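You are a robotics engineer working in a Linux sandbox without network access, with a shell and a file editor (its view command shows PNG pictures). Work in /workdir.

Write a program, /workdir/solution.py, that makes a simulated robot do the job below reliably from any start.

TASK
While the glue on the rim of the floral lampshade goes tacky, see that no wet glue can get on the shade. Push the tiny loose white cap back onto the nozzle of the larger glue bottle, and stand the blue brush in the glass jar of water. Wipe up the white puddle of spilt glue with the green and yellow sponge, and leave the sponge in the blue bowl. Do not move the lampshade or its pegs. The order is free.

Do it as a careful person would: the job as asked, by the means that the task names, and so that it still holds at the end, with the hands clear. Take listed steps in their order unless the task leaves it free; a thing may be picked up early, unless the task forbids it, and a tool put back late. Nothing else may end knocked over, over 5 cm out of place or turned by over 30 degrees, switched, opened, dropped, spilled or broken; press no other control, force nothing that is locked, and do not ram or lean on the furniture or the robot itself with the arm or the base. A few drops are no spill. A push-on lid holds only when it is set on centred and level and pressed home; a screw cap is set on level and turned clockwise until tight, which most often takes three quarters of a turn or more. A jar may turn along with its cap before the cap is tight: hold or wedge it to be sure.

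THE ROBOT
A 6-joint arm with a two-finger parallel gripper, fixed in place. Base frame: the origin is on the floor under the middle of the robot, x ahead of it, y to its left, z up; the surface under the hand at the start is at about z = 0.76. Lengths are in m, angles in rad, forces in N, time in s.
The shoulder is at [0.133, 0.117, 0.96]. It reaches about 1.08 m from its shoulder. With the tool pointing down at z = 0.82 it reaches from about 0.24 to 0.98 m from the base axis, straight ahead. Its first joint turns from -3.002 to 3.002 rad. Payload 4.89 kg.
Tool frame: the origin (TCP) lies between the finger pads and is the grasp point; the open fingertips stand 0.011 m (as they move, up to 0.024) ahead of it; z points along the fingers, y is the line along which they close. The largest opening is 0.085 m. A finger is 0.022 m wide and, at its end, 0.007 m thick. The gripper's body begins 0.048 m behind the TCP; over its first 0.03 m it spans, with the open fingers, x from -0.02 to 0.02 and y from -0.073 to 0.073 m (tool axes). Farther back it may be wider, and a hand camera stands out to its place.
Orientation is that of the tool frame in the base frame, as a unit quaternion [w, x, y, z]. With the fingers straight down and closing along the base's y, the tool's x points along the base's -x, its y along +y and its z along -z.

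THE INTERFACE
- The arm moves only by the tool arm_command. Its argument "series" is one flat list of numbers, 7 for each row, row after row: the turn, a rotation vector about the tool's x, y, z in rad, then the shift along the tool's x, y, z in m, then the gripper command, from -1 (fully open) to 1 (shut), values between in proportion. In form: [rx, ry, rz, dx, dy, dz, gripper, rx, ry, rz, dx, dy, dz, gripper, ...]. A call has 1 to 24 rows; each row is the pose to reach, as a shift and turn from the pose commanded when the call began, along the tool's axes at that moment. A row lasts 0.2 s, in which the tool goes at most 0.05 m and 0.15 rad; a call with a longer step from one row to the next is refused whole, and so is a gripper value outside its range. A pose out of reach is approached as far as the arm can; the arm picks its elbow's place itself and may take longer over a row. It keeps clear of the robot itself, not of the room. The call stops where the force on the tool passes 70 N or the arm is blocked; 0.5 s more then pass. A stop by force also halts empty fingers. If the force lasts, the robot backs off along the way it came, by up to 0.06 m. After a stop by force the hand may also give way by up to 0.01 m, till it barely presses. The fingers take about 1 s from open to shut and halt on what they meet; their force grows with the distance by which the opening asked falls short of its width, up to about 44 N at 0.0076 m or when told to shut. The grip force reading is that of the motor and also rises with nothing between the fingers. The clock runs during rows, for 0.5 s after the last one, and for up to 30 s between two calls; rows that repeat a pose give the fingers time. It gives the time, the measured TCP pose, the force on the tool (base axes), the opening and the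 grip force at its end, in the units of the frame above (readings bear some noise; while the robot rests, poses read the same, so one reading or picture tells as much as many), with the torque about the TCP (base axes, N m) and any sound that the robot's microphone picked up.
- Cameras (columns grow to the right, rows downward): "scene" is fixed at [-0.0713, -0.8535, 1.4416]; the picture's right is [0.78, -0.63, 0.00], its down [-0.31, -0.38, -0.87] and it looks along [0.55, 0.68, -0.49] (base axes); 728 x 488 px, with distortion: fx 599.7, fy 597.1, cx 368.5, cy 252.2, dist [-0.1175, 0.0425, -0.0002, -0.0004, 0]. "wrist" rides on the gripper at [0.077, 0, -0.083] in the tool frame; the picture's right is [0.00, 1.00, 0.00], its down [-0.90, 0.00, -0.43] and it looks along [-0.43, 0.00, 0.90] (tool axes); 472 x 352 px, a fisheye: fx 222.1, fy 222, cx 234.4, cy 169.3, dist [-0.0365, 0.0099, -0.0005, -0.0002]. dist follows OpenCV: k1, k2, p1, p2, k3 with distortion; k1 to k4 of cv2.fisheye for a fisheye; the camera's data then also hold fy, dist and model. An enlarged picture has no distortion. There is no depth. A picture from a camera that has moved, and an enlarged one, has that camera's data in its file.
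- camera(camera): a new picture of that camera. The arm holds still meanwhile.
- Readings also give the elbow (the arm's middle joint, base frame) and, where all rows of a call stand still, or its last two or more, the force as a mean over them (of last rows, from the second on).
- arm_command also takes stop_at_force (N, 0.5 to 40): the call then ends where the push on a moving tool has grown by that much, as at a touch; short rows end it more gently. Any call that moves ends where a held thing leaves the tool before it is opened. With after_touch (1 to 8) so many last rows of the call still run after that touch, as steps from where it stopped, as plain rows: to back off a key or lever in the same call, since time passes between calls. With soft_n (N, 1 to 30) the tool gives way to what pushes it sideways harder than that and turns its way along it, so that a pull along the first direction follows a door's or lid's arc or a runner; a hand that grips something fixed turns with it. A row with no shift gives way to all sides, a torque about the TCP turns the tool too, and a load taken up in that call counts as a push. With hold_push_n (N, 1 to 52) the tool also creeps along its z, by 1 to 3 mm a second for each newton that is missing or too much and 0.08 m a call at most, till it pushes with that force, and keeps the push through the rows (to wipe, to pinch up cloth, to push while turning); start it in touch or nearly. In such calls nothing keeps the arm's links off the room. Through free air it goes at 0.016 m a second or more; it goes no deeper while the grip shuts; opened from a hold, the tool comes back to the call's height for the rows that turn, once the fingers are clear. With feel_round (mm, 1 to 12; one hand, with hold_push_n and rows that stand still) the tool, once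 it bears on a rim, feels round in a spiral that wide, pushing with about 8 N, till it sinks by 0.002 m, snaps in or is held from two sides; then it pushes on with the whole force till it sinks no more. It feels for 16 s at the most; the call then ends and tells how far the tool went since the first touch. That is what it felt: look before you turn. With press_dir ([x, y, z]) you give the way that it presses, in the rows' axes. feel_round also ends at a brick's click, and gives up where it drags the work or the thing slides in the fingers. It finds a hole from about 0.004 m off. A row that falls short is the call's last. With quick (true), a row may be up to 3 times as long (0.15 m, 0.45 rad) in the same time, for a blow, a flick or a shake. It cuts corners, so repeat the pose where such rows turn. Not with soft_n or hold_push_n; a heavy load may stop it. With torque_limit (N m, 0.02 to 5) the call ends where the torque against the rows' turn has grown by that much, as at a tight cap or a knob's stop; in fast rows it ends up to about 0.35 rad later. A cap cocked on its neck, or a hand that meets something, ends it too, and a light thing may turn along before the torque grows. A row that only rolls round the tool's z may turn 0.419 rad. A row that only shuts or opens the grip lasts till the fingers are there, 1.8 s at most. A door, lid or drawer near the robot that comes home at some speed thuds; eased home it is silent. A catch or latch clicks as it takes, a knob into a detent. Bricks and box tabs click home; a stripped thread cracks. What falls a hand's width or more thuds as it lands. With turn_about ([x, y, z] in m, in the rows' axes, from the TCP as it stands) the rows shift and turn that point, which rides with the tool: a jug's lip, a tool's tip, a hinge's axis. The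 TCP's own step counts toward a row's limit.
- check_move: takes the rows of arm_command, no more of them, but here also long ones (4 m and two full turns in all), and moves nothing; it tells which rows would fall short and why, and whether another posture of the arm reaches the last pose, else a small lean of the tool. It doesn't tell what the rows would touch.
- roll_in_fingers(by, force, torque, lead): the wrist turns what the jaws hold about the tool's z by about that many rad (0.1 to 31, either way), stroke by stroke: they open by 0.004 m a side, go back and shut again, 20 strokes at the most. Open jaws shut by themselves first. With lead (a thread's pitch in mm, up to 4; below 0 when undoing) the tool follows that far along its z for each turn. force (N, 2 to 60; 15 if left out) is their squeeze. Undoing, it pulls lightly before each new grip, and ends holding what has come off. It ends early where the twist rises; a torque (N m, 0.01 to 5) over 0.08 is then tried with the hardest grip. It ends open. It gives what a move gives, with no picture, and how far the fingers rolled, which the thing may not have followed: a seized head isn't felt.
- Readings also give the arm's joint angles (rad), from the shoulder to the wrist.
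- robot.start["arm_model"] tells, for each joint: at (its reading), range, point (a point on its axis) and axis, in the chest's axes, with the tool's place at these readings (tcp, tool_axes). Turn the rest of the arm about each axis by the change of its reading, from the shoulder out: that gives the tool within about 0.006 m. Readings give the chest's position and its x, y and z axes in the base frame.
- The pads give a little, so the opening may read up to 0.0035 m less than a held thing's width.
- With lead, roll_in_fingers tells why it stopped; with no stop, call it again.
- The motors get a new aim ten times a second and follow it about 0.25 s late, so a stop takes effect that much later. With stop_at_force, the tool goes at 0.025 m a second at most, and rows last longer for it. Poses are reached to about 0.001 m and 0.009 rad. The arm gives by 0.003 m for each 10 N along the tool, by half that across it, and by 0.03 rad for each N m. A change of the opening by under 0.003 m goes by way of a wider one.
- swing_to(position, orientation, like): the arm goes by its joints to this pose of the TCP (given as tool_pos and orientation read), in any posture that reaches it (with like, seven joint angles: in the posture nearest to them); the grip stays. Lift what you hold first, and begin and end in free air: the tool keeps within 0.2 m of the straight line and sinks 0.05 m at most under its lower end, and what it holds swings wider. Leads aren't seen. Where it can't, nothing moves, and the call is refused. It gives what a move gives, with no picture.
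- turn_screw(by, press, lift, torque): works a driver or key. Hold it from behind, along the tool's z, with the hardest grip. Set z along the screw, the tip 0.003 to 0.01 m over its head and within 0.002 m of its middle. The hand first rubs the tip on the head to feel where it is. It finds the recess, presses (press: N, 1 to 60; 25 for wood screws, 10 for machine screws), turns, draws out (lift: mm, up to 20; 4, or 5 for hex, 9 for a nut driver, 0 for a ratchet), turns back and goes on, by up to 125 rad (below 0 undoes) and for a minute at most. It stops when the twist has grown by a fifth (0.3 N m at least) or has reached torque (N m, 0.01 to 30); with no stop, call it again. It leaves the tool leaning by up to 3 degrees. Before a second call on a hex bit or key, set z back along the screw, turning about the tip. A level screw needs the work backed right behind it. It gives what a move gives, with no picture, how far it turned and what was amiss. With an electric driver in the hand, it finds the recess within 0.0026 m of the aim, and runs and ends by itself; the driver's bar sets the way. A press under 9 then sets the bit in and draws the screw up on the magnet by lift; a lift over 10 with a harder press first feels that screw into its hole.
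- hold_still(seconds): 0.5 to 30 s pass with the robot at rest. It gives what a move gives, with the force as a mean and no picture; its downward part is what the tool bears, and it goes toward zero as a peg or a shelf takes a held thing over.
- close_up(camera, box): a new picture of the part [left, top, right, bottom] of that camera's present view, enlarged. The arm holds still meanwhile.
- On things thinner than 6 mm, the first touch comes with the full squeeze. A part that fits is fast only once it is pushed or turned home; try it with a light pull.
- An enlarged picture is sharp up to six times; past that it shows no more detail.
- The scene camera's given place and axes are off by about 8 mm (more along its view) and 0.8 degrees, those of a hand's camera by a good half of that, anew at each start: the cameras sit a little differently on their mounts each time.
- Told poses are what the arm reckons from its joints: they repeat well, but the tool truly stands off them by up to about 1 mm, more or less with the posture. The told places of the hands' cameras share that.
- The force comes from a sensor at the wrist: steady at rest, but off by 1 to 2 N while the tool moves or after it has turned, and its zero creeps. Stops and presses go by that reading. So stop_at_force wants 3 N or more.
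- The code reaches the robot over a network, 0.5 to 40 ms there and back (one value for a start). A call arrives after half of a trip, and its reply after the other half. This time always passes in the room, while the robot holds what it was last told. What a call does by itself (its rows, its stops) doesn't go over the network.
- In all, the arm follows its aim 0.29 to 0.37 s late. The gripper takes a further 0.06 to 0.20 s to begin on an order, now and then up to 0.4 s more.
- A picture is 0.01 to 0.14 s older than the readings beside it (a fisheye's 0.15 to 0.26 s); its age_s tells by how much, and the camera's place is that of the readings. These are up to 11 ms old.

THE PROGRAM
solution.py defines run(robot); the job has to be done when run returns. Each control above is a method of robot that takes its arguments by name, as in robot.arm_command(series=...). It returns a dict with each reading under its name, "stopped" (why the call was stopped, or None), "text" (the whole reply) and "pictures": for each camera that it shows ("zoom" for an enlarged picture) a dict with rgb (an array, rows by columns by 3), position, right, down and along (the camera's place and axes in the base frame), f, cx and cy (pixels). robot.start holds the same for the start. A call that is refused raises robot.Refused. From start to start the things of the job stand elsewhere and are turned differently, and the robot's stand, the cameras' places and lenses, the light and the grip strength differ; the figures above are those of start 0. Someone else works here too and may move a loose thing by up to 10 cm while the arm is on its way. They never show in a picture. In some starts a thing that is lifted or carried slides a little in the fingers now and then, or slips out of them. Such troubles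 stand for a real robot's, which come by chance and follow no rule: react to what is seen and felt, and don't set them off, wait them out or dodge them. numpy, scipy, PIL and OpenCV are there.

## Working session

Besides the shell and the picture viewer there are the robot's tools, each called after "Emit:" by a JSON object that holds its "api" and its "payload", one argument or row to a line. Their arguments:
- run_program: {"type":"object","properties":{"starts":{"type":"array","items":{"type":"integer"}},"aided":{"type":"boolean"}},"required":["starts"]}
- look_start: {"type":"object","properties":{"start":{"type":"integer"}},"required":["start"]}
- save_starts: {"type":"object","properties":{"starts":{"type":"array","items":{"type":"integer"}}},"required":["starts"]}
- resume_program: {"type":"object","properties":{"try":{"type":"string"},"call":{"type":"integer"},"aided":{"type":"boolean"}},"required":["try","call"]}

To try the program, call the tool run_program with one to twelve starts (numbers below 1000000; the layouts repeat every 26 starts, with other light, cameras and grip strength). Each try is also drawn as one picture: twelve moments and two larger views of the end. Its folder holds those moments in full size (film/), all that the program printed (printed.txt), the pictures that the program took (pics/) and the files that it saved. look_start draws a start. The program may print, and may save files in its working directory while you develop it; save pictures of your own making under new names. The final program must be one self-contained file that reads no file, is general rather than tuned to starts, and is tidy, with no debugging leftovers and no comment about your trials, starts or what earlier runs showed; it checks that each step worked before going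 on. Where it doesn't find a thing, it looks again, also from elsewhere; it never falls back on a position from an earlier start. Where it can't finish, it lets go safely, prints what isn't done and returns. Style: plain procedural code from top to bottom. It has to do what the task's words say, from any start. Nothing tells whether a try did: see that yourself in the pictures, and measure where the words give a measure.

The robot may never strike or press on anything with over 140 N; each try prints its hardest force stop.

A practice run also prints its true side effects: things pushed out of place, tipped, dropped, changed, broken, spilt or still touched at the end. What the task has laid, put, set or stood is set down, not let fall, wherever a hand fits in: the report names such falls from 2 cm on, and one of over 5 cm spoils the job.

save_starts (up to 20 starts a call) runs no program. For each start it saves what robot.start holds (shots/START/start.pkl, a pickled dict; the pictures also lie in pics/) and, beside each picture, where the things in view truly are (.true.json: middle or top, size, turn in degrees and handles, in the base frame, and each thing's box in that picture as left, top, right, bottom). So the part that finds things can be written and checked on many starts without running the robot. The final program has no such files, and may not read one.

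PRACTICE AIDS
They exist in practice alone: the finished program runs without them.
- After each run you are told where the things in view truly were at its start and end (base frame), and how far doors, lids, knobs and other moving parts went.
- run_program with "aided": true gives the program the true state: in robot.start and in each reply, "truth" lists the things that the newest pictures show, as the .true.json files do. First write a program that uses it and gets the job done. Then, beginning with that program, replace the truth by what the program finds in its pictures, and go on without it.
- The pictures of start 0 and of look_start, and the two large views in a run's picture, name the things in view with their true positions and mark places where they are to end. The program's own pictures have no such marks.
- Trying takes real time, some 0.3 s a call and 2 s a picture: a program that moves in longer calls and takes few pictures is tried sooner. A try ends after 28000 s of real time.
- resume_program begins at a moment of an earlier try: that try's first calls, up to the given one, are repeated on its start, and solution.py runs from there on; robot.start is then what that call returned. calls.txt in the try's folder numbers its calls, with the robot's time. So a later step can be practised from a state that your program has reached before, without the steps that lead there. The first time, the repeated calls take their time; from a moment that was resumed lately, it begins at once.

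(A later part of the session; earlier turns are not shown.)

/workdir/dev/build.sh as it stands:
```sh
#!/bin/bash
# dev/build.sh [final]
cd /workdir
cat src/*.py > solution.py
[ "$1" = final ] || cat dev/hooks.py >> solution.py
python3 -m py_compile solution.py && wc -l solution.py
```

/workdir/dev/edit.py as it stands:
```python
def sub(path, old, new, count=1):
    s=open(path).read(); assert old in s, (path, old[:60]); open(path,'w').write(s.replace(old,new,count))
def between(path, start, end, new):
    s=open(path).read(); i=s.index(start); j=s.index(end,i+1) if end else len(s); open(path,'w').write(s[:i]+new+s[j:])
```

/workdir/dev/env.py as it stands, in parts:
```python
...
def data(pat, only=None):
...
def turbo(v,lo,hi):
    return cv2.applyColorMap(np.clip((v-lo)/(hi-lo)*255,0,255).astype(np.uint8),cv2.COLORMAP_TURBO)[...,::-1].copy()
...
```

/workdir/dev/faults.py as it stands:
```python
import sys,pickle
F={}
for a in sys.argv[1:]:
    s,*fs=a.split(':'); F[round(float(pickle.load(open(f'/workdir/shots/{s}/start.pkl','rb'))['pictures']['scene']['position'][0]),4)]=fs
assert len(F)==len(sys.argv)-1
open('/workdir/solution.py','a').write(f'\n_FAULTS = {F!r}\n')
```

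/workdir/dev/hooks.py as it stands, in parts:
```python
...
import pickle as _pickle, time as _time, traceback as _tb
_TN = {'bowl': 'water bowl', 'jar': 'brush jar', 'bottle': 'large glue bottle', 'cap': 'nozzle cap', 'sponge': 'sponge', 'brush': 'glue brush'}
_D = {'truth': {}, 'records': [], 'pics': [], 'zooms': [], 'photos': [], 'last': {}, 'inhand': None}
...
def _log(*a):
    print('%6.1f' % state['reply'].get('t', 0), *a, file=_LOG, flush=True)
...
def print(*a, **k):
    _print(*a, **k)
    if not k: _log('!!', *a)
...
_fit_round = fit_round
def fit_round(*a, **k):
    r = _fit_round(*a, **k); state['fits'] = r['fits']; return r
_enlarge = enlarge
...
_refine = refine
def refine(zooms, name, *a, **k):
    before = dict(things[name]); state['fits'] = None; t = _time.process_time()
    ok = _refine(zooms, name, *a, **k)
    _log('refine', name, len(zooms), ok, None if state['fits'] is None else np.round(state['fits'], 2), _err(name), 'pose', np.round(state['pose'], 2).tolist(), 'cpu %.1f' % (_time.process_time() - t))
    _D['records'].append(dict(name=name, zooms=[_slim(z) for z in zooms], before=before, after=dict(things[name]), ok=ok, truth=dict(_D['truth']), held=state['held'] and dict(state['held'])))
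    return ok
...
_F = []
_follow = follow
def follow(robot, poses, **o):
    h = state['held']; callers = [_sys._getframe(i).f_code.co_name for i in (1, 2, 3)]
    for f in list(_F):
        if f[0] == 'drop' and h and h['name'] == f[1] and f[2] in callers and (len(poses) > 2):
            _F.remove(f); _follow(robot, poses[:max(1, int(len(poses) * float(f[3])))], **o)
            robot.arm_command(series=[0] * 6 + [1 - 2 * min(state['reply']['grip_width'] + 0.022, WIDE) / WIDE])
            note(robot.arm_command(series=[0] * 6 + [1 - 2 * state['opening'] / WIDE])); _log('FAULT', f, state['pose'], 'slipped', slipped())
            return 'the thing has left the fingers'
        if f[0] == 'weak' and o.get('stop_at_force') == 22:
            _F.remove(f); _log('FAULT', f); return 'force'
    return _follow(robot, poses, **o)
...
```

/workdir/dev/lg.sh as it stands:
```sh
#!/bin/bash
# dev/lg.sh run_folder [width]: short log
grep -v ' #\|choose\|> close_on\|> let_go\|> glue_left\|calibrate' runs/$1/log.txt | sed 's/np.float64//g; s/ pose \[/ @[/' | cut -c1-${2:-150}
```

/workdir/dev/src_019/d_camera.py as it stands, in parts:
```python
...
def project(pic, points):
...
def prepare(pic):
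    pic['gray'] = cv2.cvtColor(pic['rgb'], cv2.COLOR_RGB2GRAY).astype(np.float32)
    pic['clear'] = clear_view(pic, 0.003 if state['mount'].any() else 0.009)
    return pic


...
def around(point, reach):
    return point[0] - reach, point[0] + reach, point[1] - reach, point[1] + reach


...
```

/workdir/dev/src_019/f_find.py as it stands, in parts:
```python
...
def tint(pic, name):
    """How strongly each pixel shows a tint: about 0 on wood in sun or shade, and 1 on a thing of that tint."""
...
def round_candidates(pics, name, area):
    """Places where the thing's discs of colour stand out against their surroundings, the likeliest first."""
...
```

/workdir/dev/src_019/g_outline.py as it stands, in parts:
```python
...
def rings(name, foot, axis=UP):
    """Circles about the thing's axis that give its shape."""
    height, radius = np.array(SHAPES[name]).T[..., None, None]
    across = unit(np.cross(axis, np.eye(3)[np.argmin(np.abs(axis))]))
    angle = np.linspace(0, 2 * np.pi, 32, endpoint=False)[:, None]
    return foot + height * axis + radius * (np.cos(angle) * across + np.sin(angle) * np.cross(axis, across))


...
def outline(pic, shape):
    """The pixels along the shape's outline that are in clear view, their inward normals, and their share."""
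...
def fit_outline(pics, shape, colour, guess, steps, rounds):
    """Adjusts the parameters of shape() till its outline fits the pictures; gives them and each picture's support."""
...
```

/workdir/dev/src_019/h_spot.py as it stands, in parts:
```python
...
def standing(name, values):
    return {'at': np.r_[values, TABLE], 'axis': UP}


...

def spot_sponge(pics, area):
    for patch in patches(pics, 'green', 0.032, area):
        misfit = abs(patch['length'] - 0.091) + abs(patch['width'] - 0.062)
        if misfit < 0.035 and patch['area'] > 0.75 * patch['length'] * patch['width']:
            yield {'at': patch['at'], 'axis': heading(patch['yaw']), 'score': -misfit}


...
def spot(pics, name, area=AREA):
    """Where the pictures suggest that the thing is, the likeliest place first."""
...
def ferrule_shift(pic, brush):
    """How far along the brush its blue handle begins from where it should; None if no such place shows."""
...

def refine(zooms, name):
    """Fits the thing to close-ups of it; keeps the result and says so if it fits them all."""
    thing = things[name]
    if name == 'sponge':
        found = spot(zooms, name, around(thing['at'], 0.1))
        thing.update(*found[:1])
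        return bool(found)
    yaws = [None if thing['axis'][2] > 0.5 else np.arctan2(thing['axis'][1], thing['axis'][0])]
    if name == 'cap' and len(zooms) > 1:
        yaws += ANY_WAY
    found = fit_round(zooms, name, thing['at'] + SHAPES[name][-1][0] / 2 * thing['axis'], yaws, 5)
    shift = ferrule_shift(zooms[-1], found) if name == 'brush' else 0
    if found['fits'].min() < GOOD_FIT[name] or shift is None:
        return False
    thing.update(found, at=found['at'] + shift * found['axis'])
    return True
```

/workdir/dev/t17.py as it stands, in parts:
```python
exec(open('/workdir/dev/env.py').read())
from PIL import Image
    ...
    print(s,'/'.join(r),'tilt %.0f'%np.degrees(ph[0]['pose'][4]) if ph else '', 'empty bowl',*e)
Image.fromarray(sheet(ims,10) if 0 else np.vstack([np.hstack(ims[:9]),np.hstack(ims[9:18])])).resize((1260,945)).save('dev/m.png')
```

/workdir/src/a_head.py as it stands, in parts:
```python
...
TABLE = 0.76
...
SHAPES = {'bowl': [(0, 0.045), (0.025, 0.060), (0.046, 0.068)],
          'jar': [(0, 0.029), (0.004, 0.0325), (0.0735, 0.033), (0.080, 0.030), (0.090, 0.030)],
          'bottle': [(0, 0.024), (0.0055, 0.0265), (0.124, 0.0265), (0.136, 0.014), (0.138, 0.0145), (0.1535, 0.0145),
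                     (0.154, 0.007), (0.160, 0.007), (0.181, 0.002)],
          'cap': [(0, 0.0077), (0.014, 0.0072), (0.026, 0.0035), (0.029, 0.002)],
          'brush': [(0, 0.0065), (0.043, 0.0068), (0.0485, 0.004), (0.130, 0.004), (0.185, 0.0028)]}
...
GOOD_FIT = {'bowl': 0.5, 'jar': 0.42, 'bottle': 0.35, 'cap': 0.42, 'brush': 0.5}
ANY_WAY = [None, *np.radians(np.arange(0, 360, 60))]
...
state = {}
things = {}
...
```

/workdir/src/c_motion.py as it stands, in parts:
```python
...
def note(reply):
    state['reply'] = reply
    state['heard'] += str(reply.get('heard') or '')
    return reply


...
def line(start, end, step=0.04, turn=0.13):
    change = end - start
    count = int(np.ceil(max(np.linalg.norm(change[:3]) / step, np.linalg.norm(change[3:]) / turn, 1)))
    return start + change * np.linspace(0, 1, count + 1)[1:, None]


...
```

```bash
cd /workdir; sed -n '/> cap_bottle/,/> stand_brush/p' runs/020_start20/log.txt | grep -v 'choose\|in hand' | sed 's/stopped in row/STOP/; s/: the force on the tool.*//' | cut -c1-150 | tail -62; grep -h PEG runs/020*/log.txt | head -20
```

```text
 228.2 refine bottle 1 True [0.74] err [0.5, 0.0] pose [0.75, -0.36, 0.99, -1.31, -0.0] cpu 0.3
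 228.2   #175 rows 1 [0.755, -0.3655, 0.9906] F [-1.3, -0.1, 0.3] w 0.0157 gf 26.6  
 229.6   #176 rows 1 [0.7551, -0.3658, 0.9729] F [-0.1, 0.8, 0.4] w 0.0157 gf 25.4  
 231.5   #178 rows 1 [0.7545, -0.3639, 0.9729] F [-0.3, 0.2, 0.0] w 0.0157 gf 25.8  
 232.4   #179 rows 19 [0.7548, -0.364, 0.9673] F [0.1, 0.4, 1.0] w 0.0157 gf 26.1 STOP 7
 235.3 !! Setback: the cap met the nozzle off centre
 235.3 > recover
 236.8   #182 rows 4 [0.7546, -0.3639, 1.0267] F [0.1, -0.1, -0.9] w 0.0157 gf 26.0  
 238.3 > cap_bottle
 238.3   #184 rows 1 [0.7534, -0.3634, 0.9901] F [0.2, -0.4, 0.5] w 0.0157 gf 26.1  
 240.3 refine bottle 1 True [0.75] err [0.3, -0.2] pose [0.75, -0.36, 0.99, -1.31, -0.0] cpu 0.4
 240.3   #190 rows 1 [0.7538, -0.3642, 0.9903] F [0.2, -0.6, 1.0] w 0.0157 gf 26.0  
 241.7   #191 rows 1 [0.7536, -0.3644, 0.9726] F [-0.5, -0.3, -0.2] w 0.0157 gf 25.6  
 243.6   #193 rows 1 [0.7546, -0.3641, 0.9727] F [0.0, 0.0, 1.0] w 0.0157 gf 25.4  
 244.5   #194 rows 19 [0.755, -0.3636, 0.9669] F [0.1, 0.4, 0.8] w 0.0157 gf 26.3 STOP 6
 247.3 !! Setback: the cap met the nozzle off centre
 247.3 > recover
 248.8   #197 rows 3 [0.7548, -0.3639, 1.0267] F [-1.0, 0.3, -1.9] w 0.0157 gf 26.2  
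 250.1 > put_back
 250.1   #198 rows 9 [0.7002, -0.4495, 0.8475] F [0.2, -0.1, -0.6] w 0.0157 gf 25.9  
 252.7 > set_down
 252.7   #199 rows 15 [0.7001, -0.45, 0.7876] F [0.0, 0.6, 0.2] w 0.0157 gf 25.8  
 256.3 > let_go
 256.3   #200 rows 1 [0.7001, -0.45, 0.7876] F [-0.1, 0.3, 0.0] w 0.0375 gf 0.1  
 257.6   #201 rows 3 [0.6996, -0.4496, 0.847] F [-0.8, 0.1, -0.4] w 0.0375 gf 0.0  
 258.9 > cap_bottle
 258.9 > measure bottle
 258.9   #203 rows 10 [0.7486, -0.3401, 1.0822] F [-0.4, 0.1, -2.3] w 0.0375 gf 0.1  
 262.7   #208 rows 15 [0.7383, -0.3639, 1.0817] F [2.9, -1.5, 3.9] w 0.0375 gf 0.0  
 267.6 refine bottle 2 True [0.75 0.78] err [0.3, 0.4] pose [0.74, -0.36, 1.08, 0.52, -0.35] cpu 0.5
 267.6   #212 rows 1 [0.7383, -0.3638, 1.0818] F [3.1, -1.5, 3.7] w 0.0359 gf 0.0  
 269.8 > search cap
 269.8   #214 rows 4 [0.6487, -0.4706, 1.0847] F [3.5, -1.6, 3.6] w 0.0359 gf 0.0  
 272.4   #218 rows 15 [0.6835, -0.387, 1.0838] F [-0.7, -1.0, -2.0] w 0.0359 gf 0.1  
 277.2   #222 rows 15 [0.6585, -0.4421, 1.0875] F [-1.4, 1.4, -3.5] w 0.0359 gf 0.1  
 282.0 > measure cap
 282.0   #226 rows 5 [0.713, -0.4473, 0.9309] F [-1.7, -0.3, -3.6] w 0.0359 gf 0.0  
 289.8   #231 rows 15 [0.6933, -0.4319, 0.9308] F [0.3, -0.7, -1.8] w 0.0359 gf 0.1  
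 294.7 refine cap 2 True [0.77 0.48] err [0.6, -0.4] pose [0.69, -0.43, 0.93, -1.31, -0.35] cpu 3.6
 294.7   #236 rows 3 [0.6991, -0.4481, 0.8574] F [-0.2, -0.1, -0.3] w 0.0359 gf 0.1  
 300.2 refine cap 1 True [0.87] err [0.7, 0.4] pose [0.7, -0.45, 0.86, -1.31, 0.0] cpu 0.3
 300.2   #241 rows 1 [0.699, -0.4481, 0.8575] F [0.5, 0.3, 0.0] w 0.0359 gf 0.0  
 301.6   #242 rows 1 [0.6988, -0.4474, 0.8175] F [-0.5, -0.3, -1.0] w 0.0359 gf 0.1  
 302.5   #243 rows 8 [0.6987, -0.4471, 0.7877] F [1.0, 0.0, 0.4] w 0.0359 gf 0.1  
 304.8   #244 rows 1 [0.6987, -0.4471, 0.7877] F [0.7, 0.2, 0.5] w 0.0359 gf 0.0  
 305.7 > close_on cap 0.0 0.011 0.018
 305.7 > confirm cap 0.012
 306.7 refine cap 1 True [0.77] err [0.8, 0.2] pose [0.7, -0.45, 0.79, -1.31, 0.0] cpu 0.2
 306.7   #247 rows 1 [0.6987, -0.4471, 0.7877] F [0.5, 0.2, 0.5] w 0.0157 gf 25.8  
 308.2   #248 rows 2 [0.6991, -0.4472, 0.8474] F [-0.4, 0.5, -0.3] w 0.0157 gf 26.0  
 309.3   #250 rows 8 [0.7515, -0.3539, 0.9919] F [0.3, -0.1, -0.8] w 0.0157 gf 25.2  
 312.7 refine bottle 1 True [0.75] err [0.7, 0.2] pose [0.75, -0.35, 0.99, -1.31, -0.0] cpu 0.3
 312.7   #256 rows 1 [0.7514, -0.3542, 0.9919] F [0.1, 0.2, -0.5] w 0.0157 gf 25.6  
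 314.1   #257 rows 1 [0.7519, -0.3541, 0.9747] F [0.2, -0.1, 0.3] w 0.0157 gf 25.4  
 316.0   #259 rows 1 [0.7522, -0.3549, 0.9747] F [-0.4, 0.1, -0.5] w 0.0157 gf 26.1  
 316.9   #260 rows 19 [0.752, -0.3552, 0.9481] F [0.9, -0.5, 1.3] w 0.0157 gf 25.3 STOP 17
 321.8   #262 rows 17 [0.7528, -0.3561, 0.9453] F [-0.9, 0.8, 2.1] w 0.0149 gf 25.8 STOP 17
 326.9   #264 rows 1 [0.7525, -0.3559, 0.9451] F [-0.1, -0.3, 0.9] w 0.0149 gf 25.8  
 327.8 > let_go
 327.8   #265 rows 1 [0.7525, -0.3559, 0.9451] F [-0.6, 0.8, -0.3] w 0.0373 gf 0.0  
 329.1   #266 rows 2 [0.753, -0.3551, 1.0064] F [0.3, 0.0, 0.2] w 0.0373 gf 0.0  
 330.1 > stand_brush
```

```bash
cd /workdir; cat > dev/t18.py <<'E'
exec(open('/workdir/dev/env.py').read())
from PIL import Image
ims=[]
for s,D in data('runs/020_start*',[19,20]):
    state['gain']=D['gain']
    for r in D['records']:
        if r['name']=='cap' and len(r['zooms'])==2:
            c=np.array(r['truth']['nozzle cap']['centre'])
            if np.linalg.norm((r['before']['at']-c)[:2])<0.02:
                for z in r['zooms']:
                    z=prepare(dict(z)); sh=rings('cap',np.r_[c[:2],TABLE])
                    v,f=fit_outline([z],lambda v:rings('cap',np.r_[v,TABLE]),'pale',c[:2],(0.002,0.002),4)
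                    im=z['rgb'].copy(); px=outline(z,rings('cap',np.r_[v,TABLE]))[0][::6]; im[px[:,1],px[:,0]]=(255,0,0)
                    u=project(z,c).astype(int); h=im.shape[0]//5
                    a=cv2.resize(im[u[1]-h:u[1]+h,u[0]-h:u[0]+h],(210,210)); b=cv2.resize(turbo(tint(z,'pale'),-1,3)[u[1]-h:u[1]+h,u[0]-h:u[0]+h],(210,210))
                    cv2.putText(a,'%.2f'%f[0],(3,15),0,0.5,(0,255,0),1); ims.append(np.vstack([a,b]))
print(len(ims))
ims+= [ims[0]*0]*(12-len(ims))
Image.fromarray(np.vstack([np.hstack(ims[:6]),np.hstack(ims[6:12])])).save('dev/m.png')
E
python3 dev/t18.py
```

```text
12
```

View /workdir/dev/m.png

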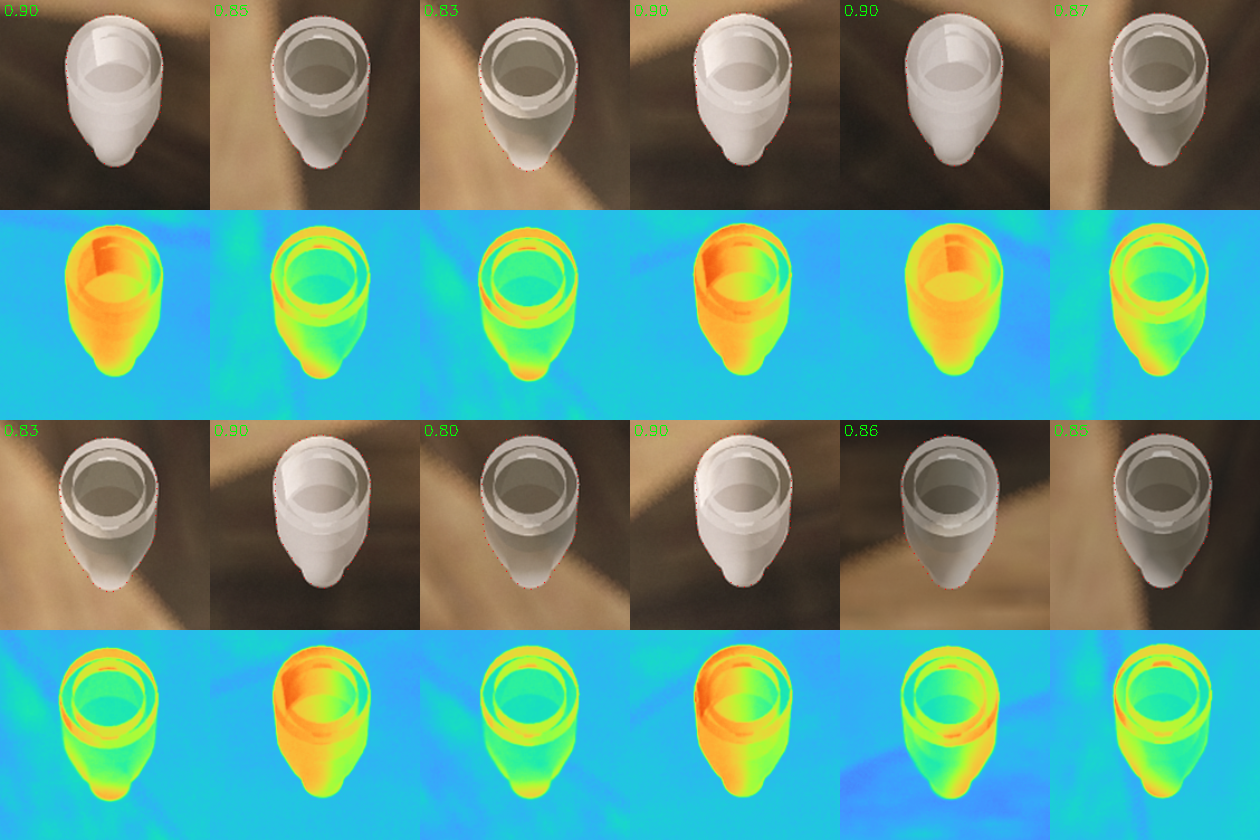

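```bash
cd /workdir; python3 - <<'E'
import sys; sys.path.insert(0,'dev')
from edit import *
between('src/h_spot.py','def fit_round','def spot_sponge','''def fit_round(pics, name, thing, rounds, any_way=False):
    """Fits a round thing to the pictures. With `any_way`, it may be standing or lying in any direction."""
    axis, length, found = thing['axis'], SHAPES[name][-1][0], []
    middle = thing['at'] + length / 2 * axis
    for yaw in [None if axis[2] > 0.5 else np.arctan2(axis[1], axis[0])] + ANY_WAY * any_way:
        posture, guess = (standing, middle[:2]) if yaw is None else (lying, np.r_[middle[:2], yaw])
        values, fits = fit_outline(pics, lambda v: rings(name, *posture(name, v).values()), 'aqua' if name == 'jar' else 'pale',
                                   guess, (0.0045, 0.0045, 0.009 / length)[:len(guess)], rounds)
        found.append(dict(posture(name, values), fit=fits.mean()))
    return max(found, key=lambda thing: thing['fit'])


def spot_round(pics, name, area):
    """Likely places of a round thing, judged by colour and outline in several pictures."""
    for colour, foot in round_candidates(pics, name, area)[:5]:
        views = [pic for pic in pics if outline(pic, rings(name, foot))[2] > 0.7]
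        views = sorted(views, key=lambda pic: np.linalg.norm(pic['position'] - foot))[:8]
        if views:
            thing = fit_round(views[::1 + len(views) // 5], name, standing(name, foot[:2]), 2,
                              any_way=name == 'cap' and name in state['last'])
            yield dict(thing, score=colour * thing['fit'] ** 2)


''')
between('src/h_spot.py','def refine',None,'''def refine(zooms, name):
    """Fits the thing to each close-up of it; keeps the result and says so if the fits are good and agree."""
    thing, places = things[name], []
    if name == 'sponge':
        found = spot(zooms, name, around(thing['at'], 0.1))
        thing.update(*found[:1])
        return bool(found)
    if name == 'cap' and len(zooms) > 1:
        thing = fit_round(zooms, name, thing, 2, any_way=True)
    for zoom in zooms:
        found = fit_round([zoom], name, thing, 5)
        shift = ferrule_shift(zoom, found) if name == 'brush' else 0
        if found['fit'] < GOOD_FIT[name] or shift is None:
            return False
        places.append(found['at'] + shift * found['axis'])
    if np.linalg.norm(places[0] - places[-1]) > 0.008:
        return False
    things[name].update(at=np.mean(places, axis=0), axis=found['axis'])
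    return True


''')
sub('dev/hooks.py',"r = _fit_round(*a, **k); state['fits'] = r['fits']; return r","r = _fit_round(*a, **k); state['fits'] = (state.get('fits') or []) + [r['fit']]; return r")
sub('dev/hooks.py',"        if f[0] == 'weak'","""        if f[0] == 'topple' and h and h['name'] == 'cap' and 'travel' in callers:
            _F.remove(f); _follow(robot, line(state['pose'], state['pose'] + (0, 0, 0, float(f[2]), float(f[1]))))
            robot.arm_command(series=[0] * 6 + [0.0]); note(robot.arm_command(series=[0] * 6 + [1])); _log('FAULT', f)
            return 'the thing has left the fingers'
        if f[0] == 'weak'""")
E
cat > dev/t19.py <<'E'
exec(open('/workdir/dev/env.py').read())
TN = {'bowl': 'water bowl', 'jar': 'brush jar', 'bottle': 'large glue bottle', 'cap': 'nozzle cap', 'sponge': 'sponge', 'brush': 'glue brush'}
_f=fit_round; F=[]
def fit_round(*a,**k):
    r=_f(*a,**k); F.append(round(r['fit'],2)); return r
for s,D in data(sys.argv[1]):
    state['gain']=D['gain']; out=[]
    for r in D['records']:
        n=r['name']
        if len(r['zooms'])==2 and n!='sponge':
            things[n]=dict(r['before']); F.clear(); ok=refine([prepare(dict(z)) for z in r['zooms']],n); t=things[n]
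            mid=t['at']+(SHAPES[n][-1][0]/2*t['axis'] if n in('cap','brush') else 0)
            e=np.linalg.norm((mid-r['truth'][TN[n]]['centre'])[:2])
            out.append('%s %s%s %.0f'%(n,'+' if ok else '-',[float(f) for f in F],e*1000))
    print(s,*out,sep='; ')
E
python3 dev/t19.py 'runs/020_start*'; sed -n '/FAULT ..weak/,/> stand_brush/p' runs/020_start17/log.txt | grep -v 'choose\|in hand' | sed 's/stopped in row/STOP/; s/: the force on the tool.*taken//' | cut -c1-130
```

```text
16; bottle +[0.79, 0.63] 0; bottle +[0.77, 0.63] 0; cap +[0.91, 0.9, 0.89] 1
17; bottle +[0.77, 0.68] 0; brush +[0.91, 0.9] 1
18; bottle +[0.7, 0.76] 0; jar +[0.71, 0.74] 1; jar +[0.75, 0.67] 1; brush +[0.92, 0.9] 1
19; bowl -[0.08] 77; bowl +[0.95, 0.94] 0; bottle +[0.89, 0.63] 0; cap -[0.37, 0.36] 71; cap +[0.85, 0.9, 0.85] 1; cap -[0.44, 0.36] 192; cap -[0.51, 0.39] 86; cap +[0.83, 0.83, 0.91] 0; cap -[0.56, 0.38] 320; cap -[0.64, 0.36] 259; bottle +[0.68, 0.78] 0; cap -[0.38, 0.32] 71; cap +[0.87, 0.9, 0.87] 1; cap -[0.43, 0.39] 191; cap -[0.5, 0.38] 87; cap +[0.83, 0.83, 0.9] 0; cap -[0.56, 0.37] 320; cap -[0.52, 0.49, 0.39] 429; bottle +[0.82, 0.91] 1; cap -[0.42, 0.33] 71; cap +[0.81, 0.8, 0.9] 1; bottle -[0.16] 71; bottle +[0.73, 0.83] 0; jar -[0.18] 76; jar +[0.72, 0.8] 1
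20; bottle +[0.81, 0.75] 0; bottle +[0.77, 0.8] 0; cap +[0.81, 0.86, 0.85] 1; brush -[0.15] 71; brush +[0.68, 0.87] 2
21; bottle +[0.92, 0.76] 1
 229.6 FAULT ['weak']
 229.6   #181 rows 1 [0.8166, -0.475, 0.9508] F [0.0, 0.4, -0.1] w 0.0156 gf 42.2  
 230.4 > let_go
 230.4   #182 rows 1 [0.8166, -0.475, 0.9508] F [0.3, 0.6, 0.0] w 0.0375 gf 0.0  
 231.6   #183 rows 2 [0.8173, -0.475, 1.0079] F [0.1, 0.4, -0.3] w 0.0375 gf 0.0  
 232.6 > press_cap
 232.6   #184 rows 1 [0.8173, -0.475, 1.0077] F [0.1, 0.5, -0.1] w 0.0 gf 33.7  
 234.1   #186 rows 3 [0.8159, -0.4763, 1.0118] F [0.3, -0.1, -0.5] w 0.0 gf 34.0  
 236.4 refine bottle 1 True [0.7] err [1.0, 0.5] pose [0.82, -0.48, 1.01, -1.05, -0.15] cpu 0.4
 236.4   #191 rows 1 [0.8168, -0.4752, 1.0117] F [0.6, -0.9, -0.3] w 0.0 gf 33.8  
 237.7   #192 rows 23 [0.8165, -0.4758, 0.9741] F [0.1, 0.7, 1.6] w 0.0 gf 31.4 STOP 22: the force on the tool changed by as much 
 243.6   #194 rows 19 [0.816, -0.4758, 0.9729] F [-0.2, 0.2, 2.7] w 0.0 gf 31.7 STOP 19: the force on the tool changed by as much 
 249.1   #196 rows 3 [0.816, -0.4754, 1.0199] F [-0.1, -0.2, -0.3] w 0.0 gf 33.6  
 250.3 > stand_brush
```

```bash
cd /workdir; for n in cap bottle jar brush bowl; do echo -n "$n: "; grep -h "refine $n 1 True" runs/019*/log.txt runs/020*/log.txt | sed 's/.*True \[//; s/\].*//' | sort -n | head -8 | tr '\n' ' '; echo -n ' | '; grep -h "refine $n 1 False" runs/019*/log.txt runs/020*/log.txt | sed 's/.*False \[//; s/\].*//' | sort -nr | head -5 | tr '\n' ' '; echo; done; dev/lg.sh 020_start21 140 | grep -v 'in hand\|> confirm' | sed -n 2,32p; dev/lg.sh 020_start18 140 | grep -A12 'FAULT ..drop'
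```

```text
cap: 0.58 0.72 0.72 0.76 0.77 0.77 0.78 0.79  | 0.28 0.25 0.17 
bottle: 0.62 0.64 0.68 0.7 0.74 0.75 0.75 0.78  | 0.14 
jar: 0.58 0.62 0.62 0.68 0.69 0.69 0.7 0.7  | 0.19 0. 0. 0. 0. 
brush: 0.79 0.82 0.84 0.85 0.85 0.87 0.88 0.88  | 0.52 0.46 0.12 0.12 
bowl: 0.88 0.9 0.9 0.91 0.91 0.91 0.91 0.91  | 0.01 
  78.5 > wipe_puddle
 112.9 refine sponge 1 True None err [-0.0, 0.0] @[0.52, -0.48, 0.89, -1.57, 0.0] cpu 0.0
 118.0 refine sponge 1 True None err [1.0, 2.0] @[0.52, -0.48, 0.79, -1.57, 0.0] cpu 0.0
 120.5 > rub
 124.5 FAULT ['drop', 'sponge', 'rub', '0.5'] [ 0.53299999 -0.54362918  0.8465     -1.57079633  0.        ] slipped True
 124.5 !! Setback: a move ended early: the thing has left the fingers
 124.5 > recover
 128.9 > wipe_puddle
 129.9 > search sponge
 141.8 > measure sponge
 149.4 refine sponge 2 True None err [-0.9, 0.1] @[0.52, -0.54, 0.93, 0.0, -0.35] cpu 0.0
 153.8 refine sponge 1 True None err [0.1, 0.1] @[0.53, -0.54, 0.89, -1.57, 0.0] cpu 0.0
 158.9 refine sponge 1 True None err [1.1, 3.1] @[0.53, -0.54, 0.79, -1.57, 0.0] cpu 0.0
 162.1 > rub
 217.2 < glue_left 0 cpu 0.2
 217.2 > leave_sponge
 220.5 refine bowl 1 True [0.92] err [0.3, -0.6] @[0.32, -0.73, 0.87, -1.57, 0.0] cpu 0.3
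 227.4 refine bowl 1 True [0.93] err [0.5, -0.5] @[0.32, -0.73, 0.81, -1.56, -0.0] cpu 0.2
 230.3 > sponge_in_bowl
 237.4 < sponge_in_bowl True cpu 0.2
 237.4 > cap_bottle
 237.4 > measure bottle
 247.7 refine bottle 2 True [0.9  0.73] err [-0.5, -1.0] @[0.71, -0.32, 1.08, -1.57, -0.35] cpu 0.5
 253.9 refine cap 1 True [0.84] err [0.2, -0.6] @[0.65, -0.45, 0.86, -1.31, 0.0] cpu 0.3
 260.1 refine cap 1 True [0.78] err [0.3, -0.6] @[0.65, -0.45, 0.79, -1.31, 0.0] cpu 0.2
 267.2 refine bottle 1 True [0.79] err [0.2, -0.9] @[0.71, -0.34, 0.99, -1.57, 0.0] cpu 0.2
 275.2 FAULT ['drop', 'cap', 'set_cap_on', '0.2'] [ 0.70506488 -0.3344279   0.96831579 -1.57079633  0.00317286] slipped True
 275.2 !! Setback: a move ended early: the thing has left the fingers
 275.2 > recover
 279.6 > cap_bottle
 279.6 > press_cap
 189.3 FAULT ['drop', 'sponge', 'leave_sponge', '0.5'] [ 0.39302351 -0.62680827  0.8225     -1.57079633  0.        ] slipped False
 189.3 !! Setback: a move ended early: the thing has left the fingers
 189.3 > recover
 193.3 > leave_sponge
 195.4 !! Setback: a move ended early: the thing has left the fingers
 195.4 > recover
 199.9 > leave_sponge
 199.9 > sponge_in_bowl
 207.2 < sponge_in_bowl True cpu 0.2
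 207.2 > cap_bottle
 207.2 > measure bottle
 216.4 refine bottle 2 True [0.68 0.75] err [-0.2, 0.1] @[0.71, -0.31, 1.08, -1.05, -0.35] cpu 0.6
 221.6 refine cap 1 True [0.87] err [-0.1, 1.0] @[0.7, -0.45, 0.86, -1.05, 0.0] cpu 0.3
```

```bash
cd /workdir; sed -i "s/^GOOD_FIT = .*/GOOD_FIT = {'bowl': 0.5, 'jar': 0.42, 'bottle': 0.38, 'cap': 0.48, 'brush': 0.55}/" src/a_head.py; dev/build.sh; python3 dev/faults.py 23:topple,-0.9,0:drop,brush,travel,0.8 9:topple,0.8,0.5:drop,sponge,look_at,0.9 25:topple,-0.8,1.0:slide,brush,0,0,-12 8:slide,cap,0,0,10:drop,brush,travel,0.95
```

```text
1344 solution.py
```

Emit:
{"api": "run_program", "payload": {
  "starts": [23,9,25,8],
  "aided": true
}}

```text
start 23: the program ran to its end; ended at 411 s after 199 calls; force stops 0; side effects: none; picture: runs/021_start23/film.png
truly, at the start (base frame, m): glue nozzle middle [0.791, -0.431, 0.919], turned 74.0 degrees; glue brush middle [0.383, -0.207, 0.764], turned 66.0 degrees; brush jar middle [0.59, -0.314, 0.805], turned 31.0 degrees; sponge middle [0.62, -0.53, 0.776]; water bowl middle [0.425, -0.582, 0.783], turned 124.0 degrees
truly, at the end (base frame, m): glue nozzle middle [0.791, -0.431, 0.919], turned 74.0 degrees; glue brush middle [0.383, -0.207, 0.764], turned 66.0 degrees; brush jar middle [0.59, -0.314, 0.805], turned 31.0 degrees; sponge middle [0.426, -0.584, 0.788]; water bowl middle [0.425, -0.582, 0.783], turned 125.0 degrees; clothes peg middle [0.807, -0.689, 0.91], turned 17.0 degrees; large glue bottle middle [0.791, -0.431, 0.834], turned 74.0 degrees; peg lever middle [0.812, -0.694, 0.907], turned to 7.3 degrees (shut 0.0, open 15.0); kit box lid middle [0.972, -0.439, 0.914], turned to 0.0 degrees (shut 0.0, open 170.0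); clothes peg middle [0.803, -0.679, 0.846], turned 19.0 degrees; peg lever middle [0.808, -0.685, 0.847], turned to 7.3 degrees (shut 0.0, open 15.0); nozzle cap middle [0.739, -0.494, 0.767], turned -53.0 degrees; clothes peg middle [0.967, -0.657, 0.941], turned -159.0 degrees; peg lever middle [0.966, -0.662, 0.935], turned to 7.3 degrees (shut 0.0, open 15.0); lampshade kit box middle [0.987, -0.421, 0.914], turned -52.0 degrees; tucking tool middle [0.686, -0.432, 0.765], turned -65.0 degrees
truly, parts that move: peg lever turns from 0 (shut) to 15 (open) degrees: 7.3 at the start, 7.3 to 7.3 on the way, 7.3 at the end; peg lever turns from 0 (shut) to 15 (open) degrees: 7.3 at the start, 7.3 to 7.3 on the way, 7.3 at the end; peg lever turns from 0 (shut) to 15 (open) degrees: 7.3 at the start, 7.3 to 7.3 on the way, 7.3 at the end; kit box lid turns from 0 (shut) to 170 (open) degrees: 0 at the start, 0 to 0 on the way, 0 at the end; peg lever turns from 0 (shut) to 15 (open) degrees: 7.3 at the start, 7.3 to 7.3 on the way, 7.3 at the end; lamp switch turns from -11 (shut) to 11 (open) degrees: -11 at the start, -11 to -11 on the way, -11 at the end; peg lever turns from 0 (shut) to 15 (open) degrees: -0 at the start, -0 to -0 on the way, -0 at the end; peg lever turns from 0 (shut) to 15 (open) degrees: -0 at the start, -0 to -0 on the way, -0 at the end
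Setback: a move ended early: the thing has left the fingers
Setback: a move ended early: there is no clear way
Setback: a move ended early: there is no clear way
Setback: a move ended early: there is no clear way
Setback: a move ended early: there is no clear way
Setback: a move ended early: there is no clear way
Setback: there is no room for the hand
Setback: there is no room for the hand
Setback: there is no room for the hand
Setback: there is no room for the hand
Setback: there is no room for the hand
Setback: there is no room for the hand
Setback: a move ended early: there is no clear way
Not done: capping the bottle, standing the brush in the jar

start 9: the program ran to its end; ended at 496 s after 446 calls; force stops 0; side effects: none; picture: runs/021_start9/film.png
truly, at the start (base frame, m): glue nozzle middle [0.755, -0.223, 0.919], turned -150.0 degrees; glue brush middle [0.301, -0.412, 0.764], turned 125.0 degrees; brush jar middle [0.56, -0.27, 0.805], turned -90.0 degrees; sponge middle [0.57, -0.48, 0.776]; water bowl middle [0.355, -0.607, 0.783], turned -114.0 degrees
truly, at the end (base frame, m): glue nozzle middle [0.755, -0.223, 0.919], turned -150.0 degrees; glue brush middle [0.551, -0.251, 0.846], turned -58.0 degrees; brush jar middle [0.56, -0.27, 0.805], turned -90.0 degrees; sponge middle [0.595, -0.632, 0.776]; water bowl middle [0.355, -0.607, 0.783], turned -114.0 degrees; nozzle cap middle [0.755, -0.223, 0.934], turned 43.0 degrees; tucking tool middle [0.636, -0.381, 0.765], turned -65.0 degrees; large glue bottle middle [0.755, -0.223, 0.834], turned -150.0 degrees; double-sided tape roll middle [0.65, -0.18, 0.766], turned -90.0 degrees
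truly, parts that move: kit box lid turns from 0 (shut) to 170 (open) degrees: 0 at the start, 0 to 0 on the way, 0 at the end; peg lever turns from 0 (shut) to 15 (open) degrees: 7.3 at the start, 7.3 to 7.3 on the way, 7.3 at the end; peg lever turns from 0 (shut) to 15 (open) degrees: 7.3 at the start, 7.3 to 7.3 on the way, 7.3 at the end; peg lever turns from 0 (shut) to 15 (open) degrees: -0 at the start, -0 to -0 on the way, -0 at the end; peg lever turns from 0 (shut) to 15 (open) degrees: -0 at the start, -0 to -0 on the way, -0 at the end; peg lever turns from 0 (shut) to 15 (open) degrees: 7.3 at the start, 7.3 to 7.3 on the way, 7.3 at the end; peg lever turns from 0 (shut) to 15 (open) degrees: 7.3 at the start, -0 to 7.3 on the way, 7.3 at the end; lamp switch turns from -11 (shut) to 11 (open) degrees: -11 at the start, -11 to -11 on the way, -11 at the end
Setback: a move ended early: the thing has left the fingers
Setback: the sponge is not where it was
Setback: the sponge is not where it was
Setback: the sponge is not where it was
Setback: the sponge is not where it was
Setback: the sponge is not where it was
Setback: the sponge is not where it was
Setback: the sponge is not where it was
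Setback: the sponge is not where it was
Setback: the sponge is not where it was
Setback: the sponge is not where it was
Setback: the sponge is not where it was
Setback: a move ended early: the thing has left the fingers
Not done: wiping up the puddle, leaving the sponge in the bowl

start 25: the program ran to its end; ended at 388 s after 200 calls; force stops 0; side effects: none; picture: runs/021_start25/film.png
truly, at the start (base frame, m): glue nozzle middle [0.799, -0.528, 0.919], turned 4.0 degrees; glue brush middle [0.356, -0.291, 0.764], turned -106.0 degrees; brush jar middle [0.61, -0.32, 0.805], turned -90.0 degrees; sponge middle [0.622, -0.543, 0.776]; water bowl middle [0.376, -0.535, 0.783], turned -3.0 degrees; double-sided tape roll middle [0.7, -0.23, 0.766], turned -90.0 degrees; lining panel middle [0.685, -0.05, 0.76], turned -86.0 degrees; tucking tool middle [0.686, -0.432, 0.765], turned -65.0 degrees; light bulb middle [0.915, 0.05, 1.087], turned -90.0 degrees; shade ring middle [0.915, 0.05, 1.03], turned -90.0 degrees
truly, at the end (base frame, m): glue nozzle middle [0.799, -0.528, 0.919], turned 4.0 degrees; glue brush middle [0.356, -0.291, 0.764], turned -106.0 degrees; brush jar middle [0.61, -0.32, 0.805], turned -90.0 degrees; sponge middle [0.375, -0.536, 0.79]; water bowl middle [0.376, -0.535, 0.783], turned -3.0 degrees; large glue bottle middle [0.799, -0.528, 0.834], turned 4.0 degrees; clothes peg middle [0.807, -0.689, 0.91], turned 17.0 degrees; peg lever middle [0.812, -0.694, 0.907], turned to 7.3 degrees (shut 0.0, open 15.0); kit box lid middle [0.972, -0.439, 0.914], turned to 0.0 degrees (shut 0.0, open 170.0); clothes peg middle [0.803, -0.679, 0.846], turned 19.0 degrees; peg lever middle [0.808, -0.685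, 0.847], turned to 7.3 degrees (shut 0.0, open 15.0); clothes peg middle [0.967, -0.657, 0.941], turned -159.0 degrees; nozzle cap middle [0.677, -0.546, 0.767], turned 152.0 degrees; peg lever middle [0.966, -0.662, 0.935], turned to 7.3 degrees (shut 0.0, open 15.0); lampshade kit box middle [0.987, -0.421, 0.914], turned -52.0 degrees; tucking tool middle [0.686, -0.432, 0.765], turned -65.0 degrees
truly, parts that move: peg lever turns from 0 (shut) to 15 (open) degrees: 7.3 at the start, 7.3 to 7.3 on the way, 7.3 at the end; peg lever turns from 0 (shut) to 15 (open) degrees: 7.3 at the start, 7.3 to 7.3 on the way, 7.3 at the end; peg lever turns from 0 (shut) to 15 (open) degrees: 7.3 at the start, 7.3 to 7.3 on the way, 7.3 at the end; kit box lid turns from 0 (shut) to 170 (open) degrees: 0 at the start, 0 to 0 on the way, 0 at the end; peg lever turns from 0 (shut) to 15 (open) degrees: 7.3 at the start, -0 to 7.3 on the way, -0 at the end; lamp switch turns from -11 (shut) to 11 (open) degrees: -11 at the start, -11 to -11 on the way, -11 at the end; peg lever turns from 0 (shut) to 15 (open) degrees: -0 at the start, -0 to -0 on the way, -0 at the end; peg lever turns from 0 (shut) to 15 (open) degrees: -0 at the start, -0 to -0 on the way, -0 at the end
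Setback: a move ended early: the thing has left the fingers
Setback: a move ended early: there is no clear way
Setback: a move ended early: there is no clear way
Setback: a move ended early: there is no clear way
Setback: a move ended early: there is no clear way
Setback: a move ended early: there is no clear way
Setback: there is no room for the hand
Setback: there is no room for the hand
Setback: there is no room for the hand
Setback: there is no room for the hand
Setback: there is no room for the hand
Setback: there is no room for the hand
Setback: a move ended early: there is no clear way
Not done: capping the bottle, standing the brush in the jar

start 8: the program ran to its end; ended at 431 s after 369 calls; force stops 0; side effects: none; picture: runs/021_start8/film.png
truly, at the start (base frame, m): glue nozzle middle [0.913, -0.19, 0.919], turned 113.0 degrees; glue brush middle [0.442, -0.173, 0.764], turned -97.0 degrees; brush jar middle [0.599, -0.235, 0.805], turned -2.0 degrees; sponge middle [0.62, -0.48, 0.776]; water bowl middle [0.407, -0.462, 0.783], turned -171.0 degrees
truly, at the end (base frame, m): glue nozzle middle [0.913, -0.19, 0.919], turned 113.0 degrees; glue brush middle [0.6, -0.211, 0.854], turned -90.0 degrees; brush jar middle [0.599, -0.235, 0.805], turned -2.0 degrees; sponge middle [0.407, -0.464, 0.79]; water bowl middle [0.407, -0.462, 0.783], turned -171.0 degrees; nozzle cap middle [0.639, -0.221, 0.767], turned -153.0 degrees; tucking tool middle [0.686, -0.382, 0.765], turned -65.0 degrees
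truly, parts that move: peg lever turns from 0 (shut) to 15 (open) degrees: 7.3 at the start, 7.3 to 7.3 on the way, 7.3 at the end; peg lever turns from 0 (shut) to 15 (open) degrees: 7.3 at the start, 7.3 to 7.3 on the way, 7.3 at the end; peg lever turns from 0 (shut) to 15 (open) degrees: -0 at the start, -0 to -0 on the way, -0 at the end; peg lever turns from 0 (shut) to 15 (open) degrees: 7.3 at the start, -0 to 7.3 on the way, 7.3 at the end; peg lever turns from 0 (shut) to 15 (open) degrees: 7.3 at the start, 7.3 to 7.3 on the way, 7.3 at the end; kit box lid turns from 0 (shut) to 170 (open) degrees: 0 at the start, 0 to 0 on the way, 0 at the end; lamp switch turns from -11 (shut) to 11 (open) degrees: -11 at the start, -11 to -11 on the way, -11 at the end; peg lever turns from 0 (shut) to 15 (open) degrees: -0 at the start, -0 to -0 on the way, -0 at the end
Setback: a move ended early: the thing has left the fingers
Setback: there is no room for the hand
Setback: there is no room for the hand
Setback: there is no room for the hand
Setback: there is no room for the hand
Setback: there is no room for the hand
Setback: a move ended early: the thing has left the fingers
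Not done: capping the bottle
```

```bash
cd /workdir; grep -H PEG runs/021*/log.txt | head; for s in 23 25; do dev/lg.sh 021_start$s 150 | sed -n '/FAULT/,$p' | head -8; grep ' #' runs/021_start$s/log.txt | tail -22 | cut -c1-140 | awk 'NR%3==1'; done; dev/lg.sh 021_start9 150 | sed -n '/FAULT/,$p' | head -24
```

```text
 231.3 FAULT ['topple', '-0.9', '0']
 231.3 !! Setback: a move ended early: the thing has left the fingers
 231.3 > recover
 235.5 > cap_bottle
 235.5 > measure bottle
 235.5 > search bottle
 235.5 !! Setback: a move ended early: there is no clear way
 235.5 > recover
 219.6   #162 rows 8 [0.7447, -0.5011, 0.787] F [0.0, -0.2, -0.5] w 0.0359 gf 0.1  
 225.4   #167 rows 2 [0.7447, -0.501, 0.8473] F [-0.2, 0.7, -0.1] w 0.0159 gf 29.1  
 228.6   #171 rows 1 [0.744, -0.5017, 0.8509] F [-0.6, 0.3, -1.7] w 0.0 gf 22.5  
 255.2   #176 rows 1 [0.7447, -0.5014, 0.9073] F [-0.2, -0.2, -1.7] w 0.0359 gf 0.0  
 279.8   #181 rows 2 [0.7448, -0.5016, 1.0577] F [-0.6, 0.0, -2.1] w 0.0359 gf 0.0  
 319.5   #187 rows 1 [0.7448, -0.5016, 1.0576] F [-0.4, -0.3, -1.7] w 0.0359 gf 0.1  
 371.9   #193 rows 1 [0.7448, -0.5016, 1.0576] F [-0.7, 0.3, -1.9] w 0.0359 gf 0.0  
 409.7   #199 rows 1 [0.7448, -0.5016, 1.0576] F [-0.5, -0.2, -1.7] w 0.0359 gf 0.0  
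 234.3 FAULT ['topple', '-0.8', '1.0']
 234.3 !! Setback: a move ended early: the thing has left the fingers
 234.3 > recover
 238.5 > cap_bottle
 238.5 > measure bottle
 238.5 > search bottle
 238.5 !! Setback: a move ended early: there is no clear way
 238.5 > recover
 222.3   #163 rows 8 [0.743, -0.4952, 0.7895] F [0.2, 0.2, -0.3] w 0.036 gf 0.0  
 228.0   #168 rows 2 [0.7426, -0.4952, 0.8492] F [0.0, 0.4, -0.6] w 0.0159 gf 34.8  
 231.7   #172 rows 1 [0.7426, -0.4954, 0.8494] F [-1.6, 0.5, -1.7] w 0.0 gf 28.2  
 250.9   #177 rows 1 [0.7423, -0.4955, 0.909] F [-1.5, 0.2, -2.0] w 0.036 gf 0.1  
 269.0   #182 rows 2 [0.7422, -0.4955, 1.06] F [-2.1, 0.5, -2.2] w 0.036 gf 0.1  
 301.1   #188 rows 1 [0.7422, -0.4956, 1.0599] F [-2.1, 0.4, -2.2] w 0.036 gf 0.1  
 350.9   #194 rows 1 [0.7422, -0.4956, 1.0599] F [-1.7, 0.3, -1.7] w 0.036 gf 0.1  
 386.7   #200 rows 1 [0.7422, -0.4956, 1.0599] F [-1.8, 0.6, -1.7] w 0.036 gf 0.1  
 178.3 FAULT ['drop', 'sponge', 'look_at', '0.9'] [ 0.59479108 -0.61647106  0.94473792 -1.57079633 -0.2625    ] slipped True
 178.3 !! Setback: a move ended early: the thing has left the fingers
 178.3 > recover
 182.4 > wipe_puddle
 183.5 > search sponge
 194.8 > measure sponge
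 202.7 refine sponge 2 True None err [-1.1, 2.1] @[0.58, -0.62, 0.93, -0.79, -0.35] cpu 0.0
 205.8 refine sponge 1 True None err [0.9, 2.1] @[0.59, -0.63, 0.89, -1.57, 0.0] cpu 0.0
 209.8 > confirm sponge 0.012
 210.8 refine sponge 1 True None err [1.9, 16.1] @[0.6, -0.63, 0.79, -1.57, 0.0] cpu 0.0
 210.8 !! Setback: the sponge is not where it was
 210.8 > recover
 213.8 > wipe_puddle
 215.8 refine sponge 1 True None err [0.9, 2.1] @[0.6, -0.63, 0.89, -1.57, 0.0] cpu 0.0
 219.8 > confirm sponge 0.012
 220.8 refine sponge 1 True None err [1.9, 16.1] @[0.6, -0.63, 0.79, -1.57, 0.0] cpu 0.0
 220.8 !! Setback: the sponge is not where it was
 220.8 > recover
 223.8 > wipe_puddle
 225.7 refine sponge 1 True None err [0.9, 2.1] @[0.6, -0.63, 0.89, -1.57, 0.0] cpu 0.0
 229.6 > confirm sponge 0.012
 230.6 refine sponge 1 True None err [1.9, 17.1] @[0.6, -0.63, 0.79, -1.57, 0.0] cpu 0.0
 230.6 !! Setback: the sponge is not where it was
 230.6 > recover
```

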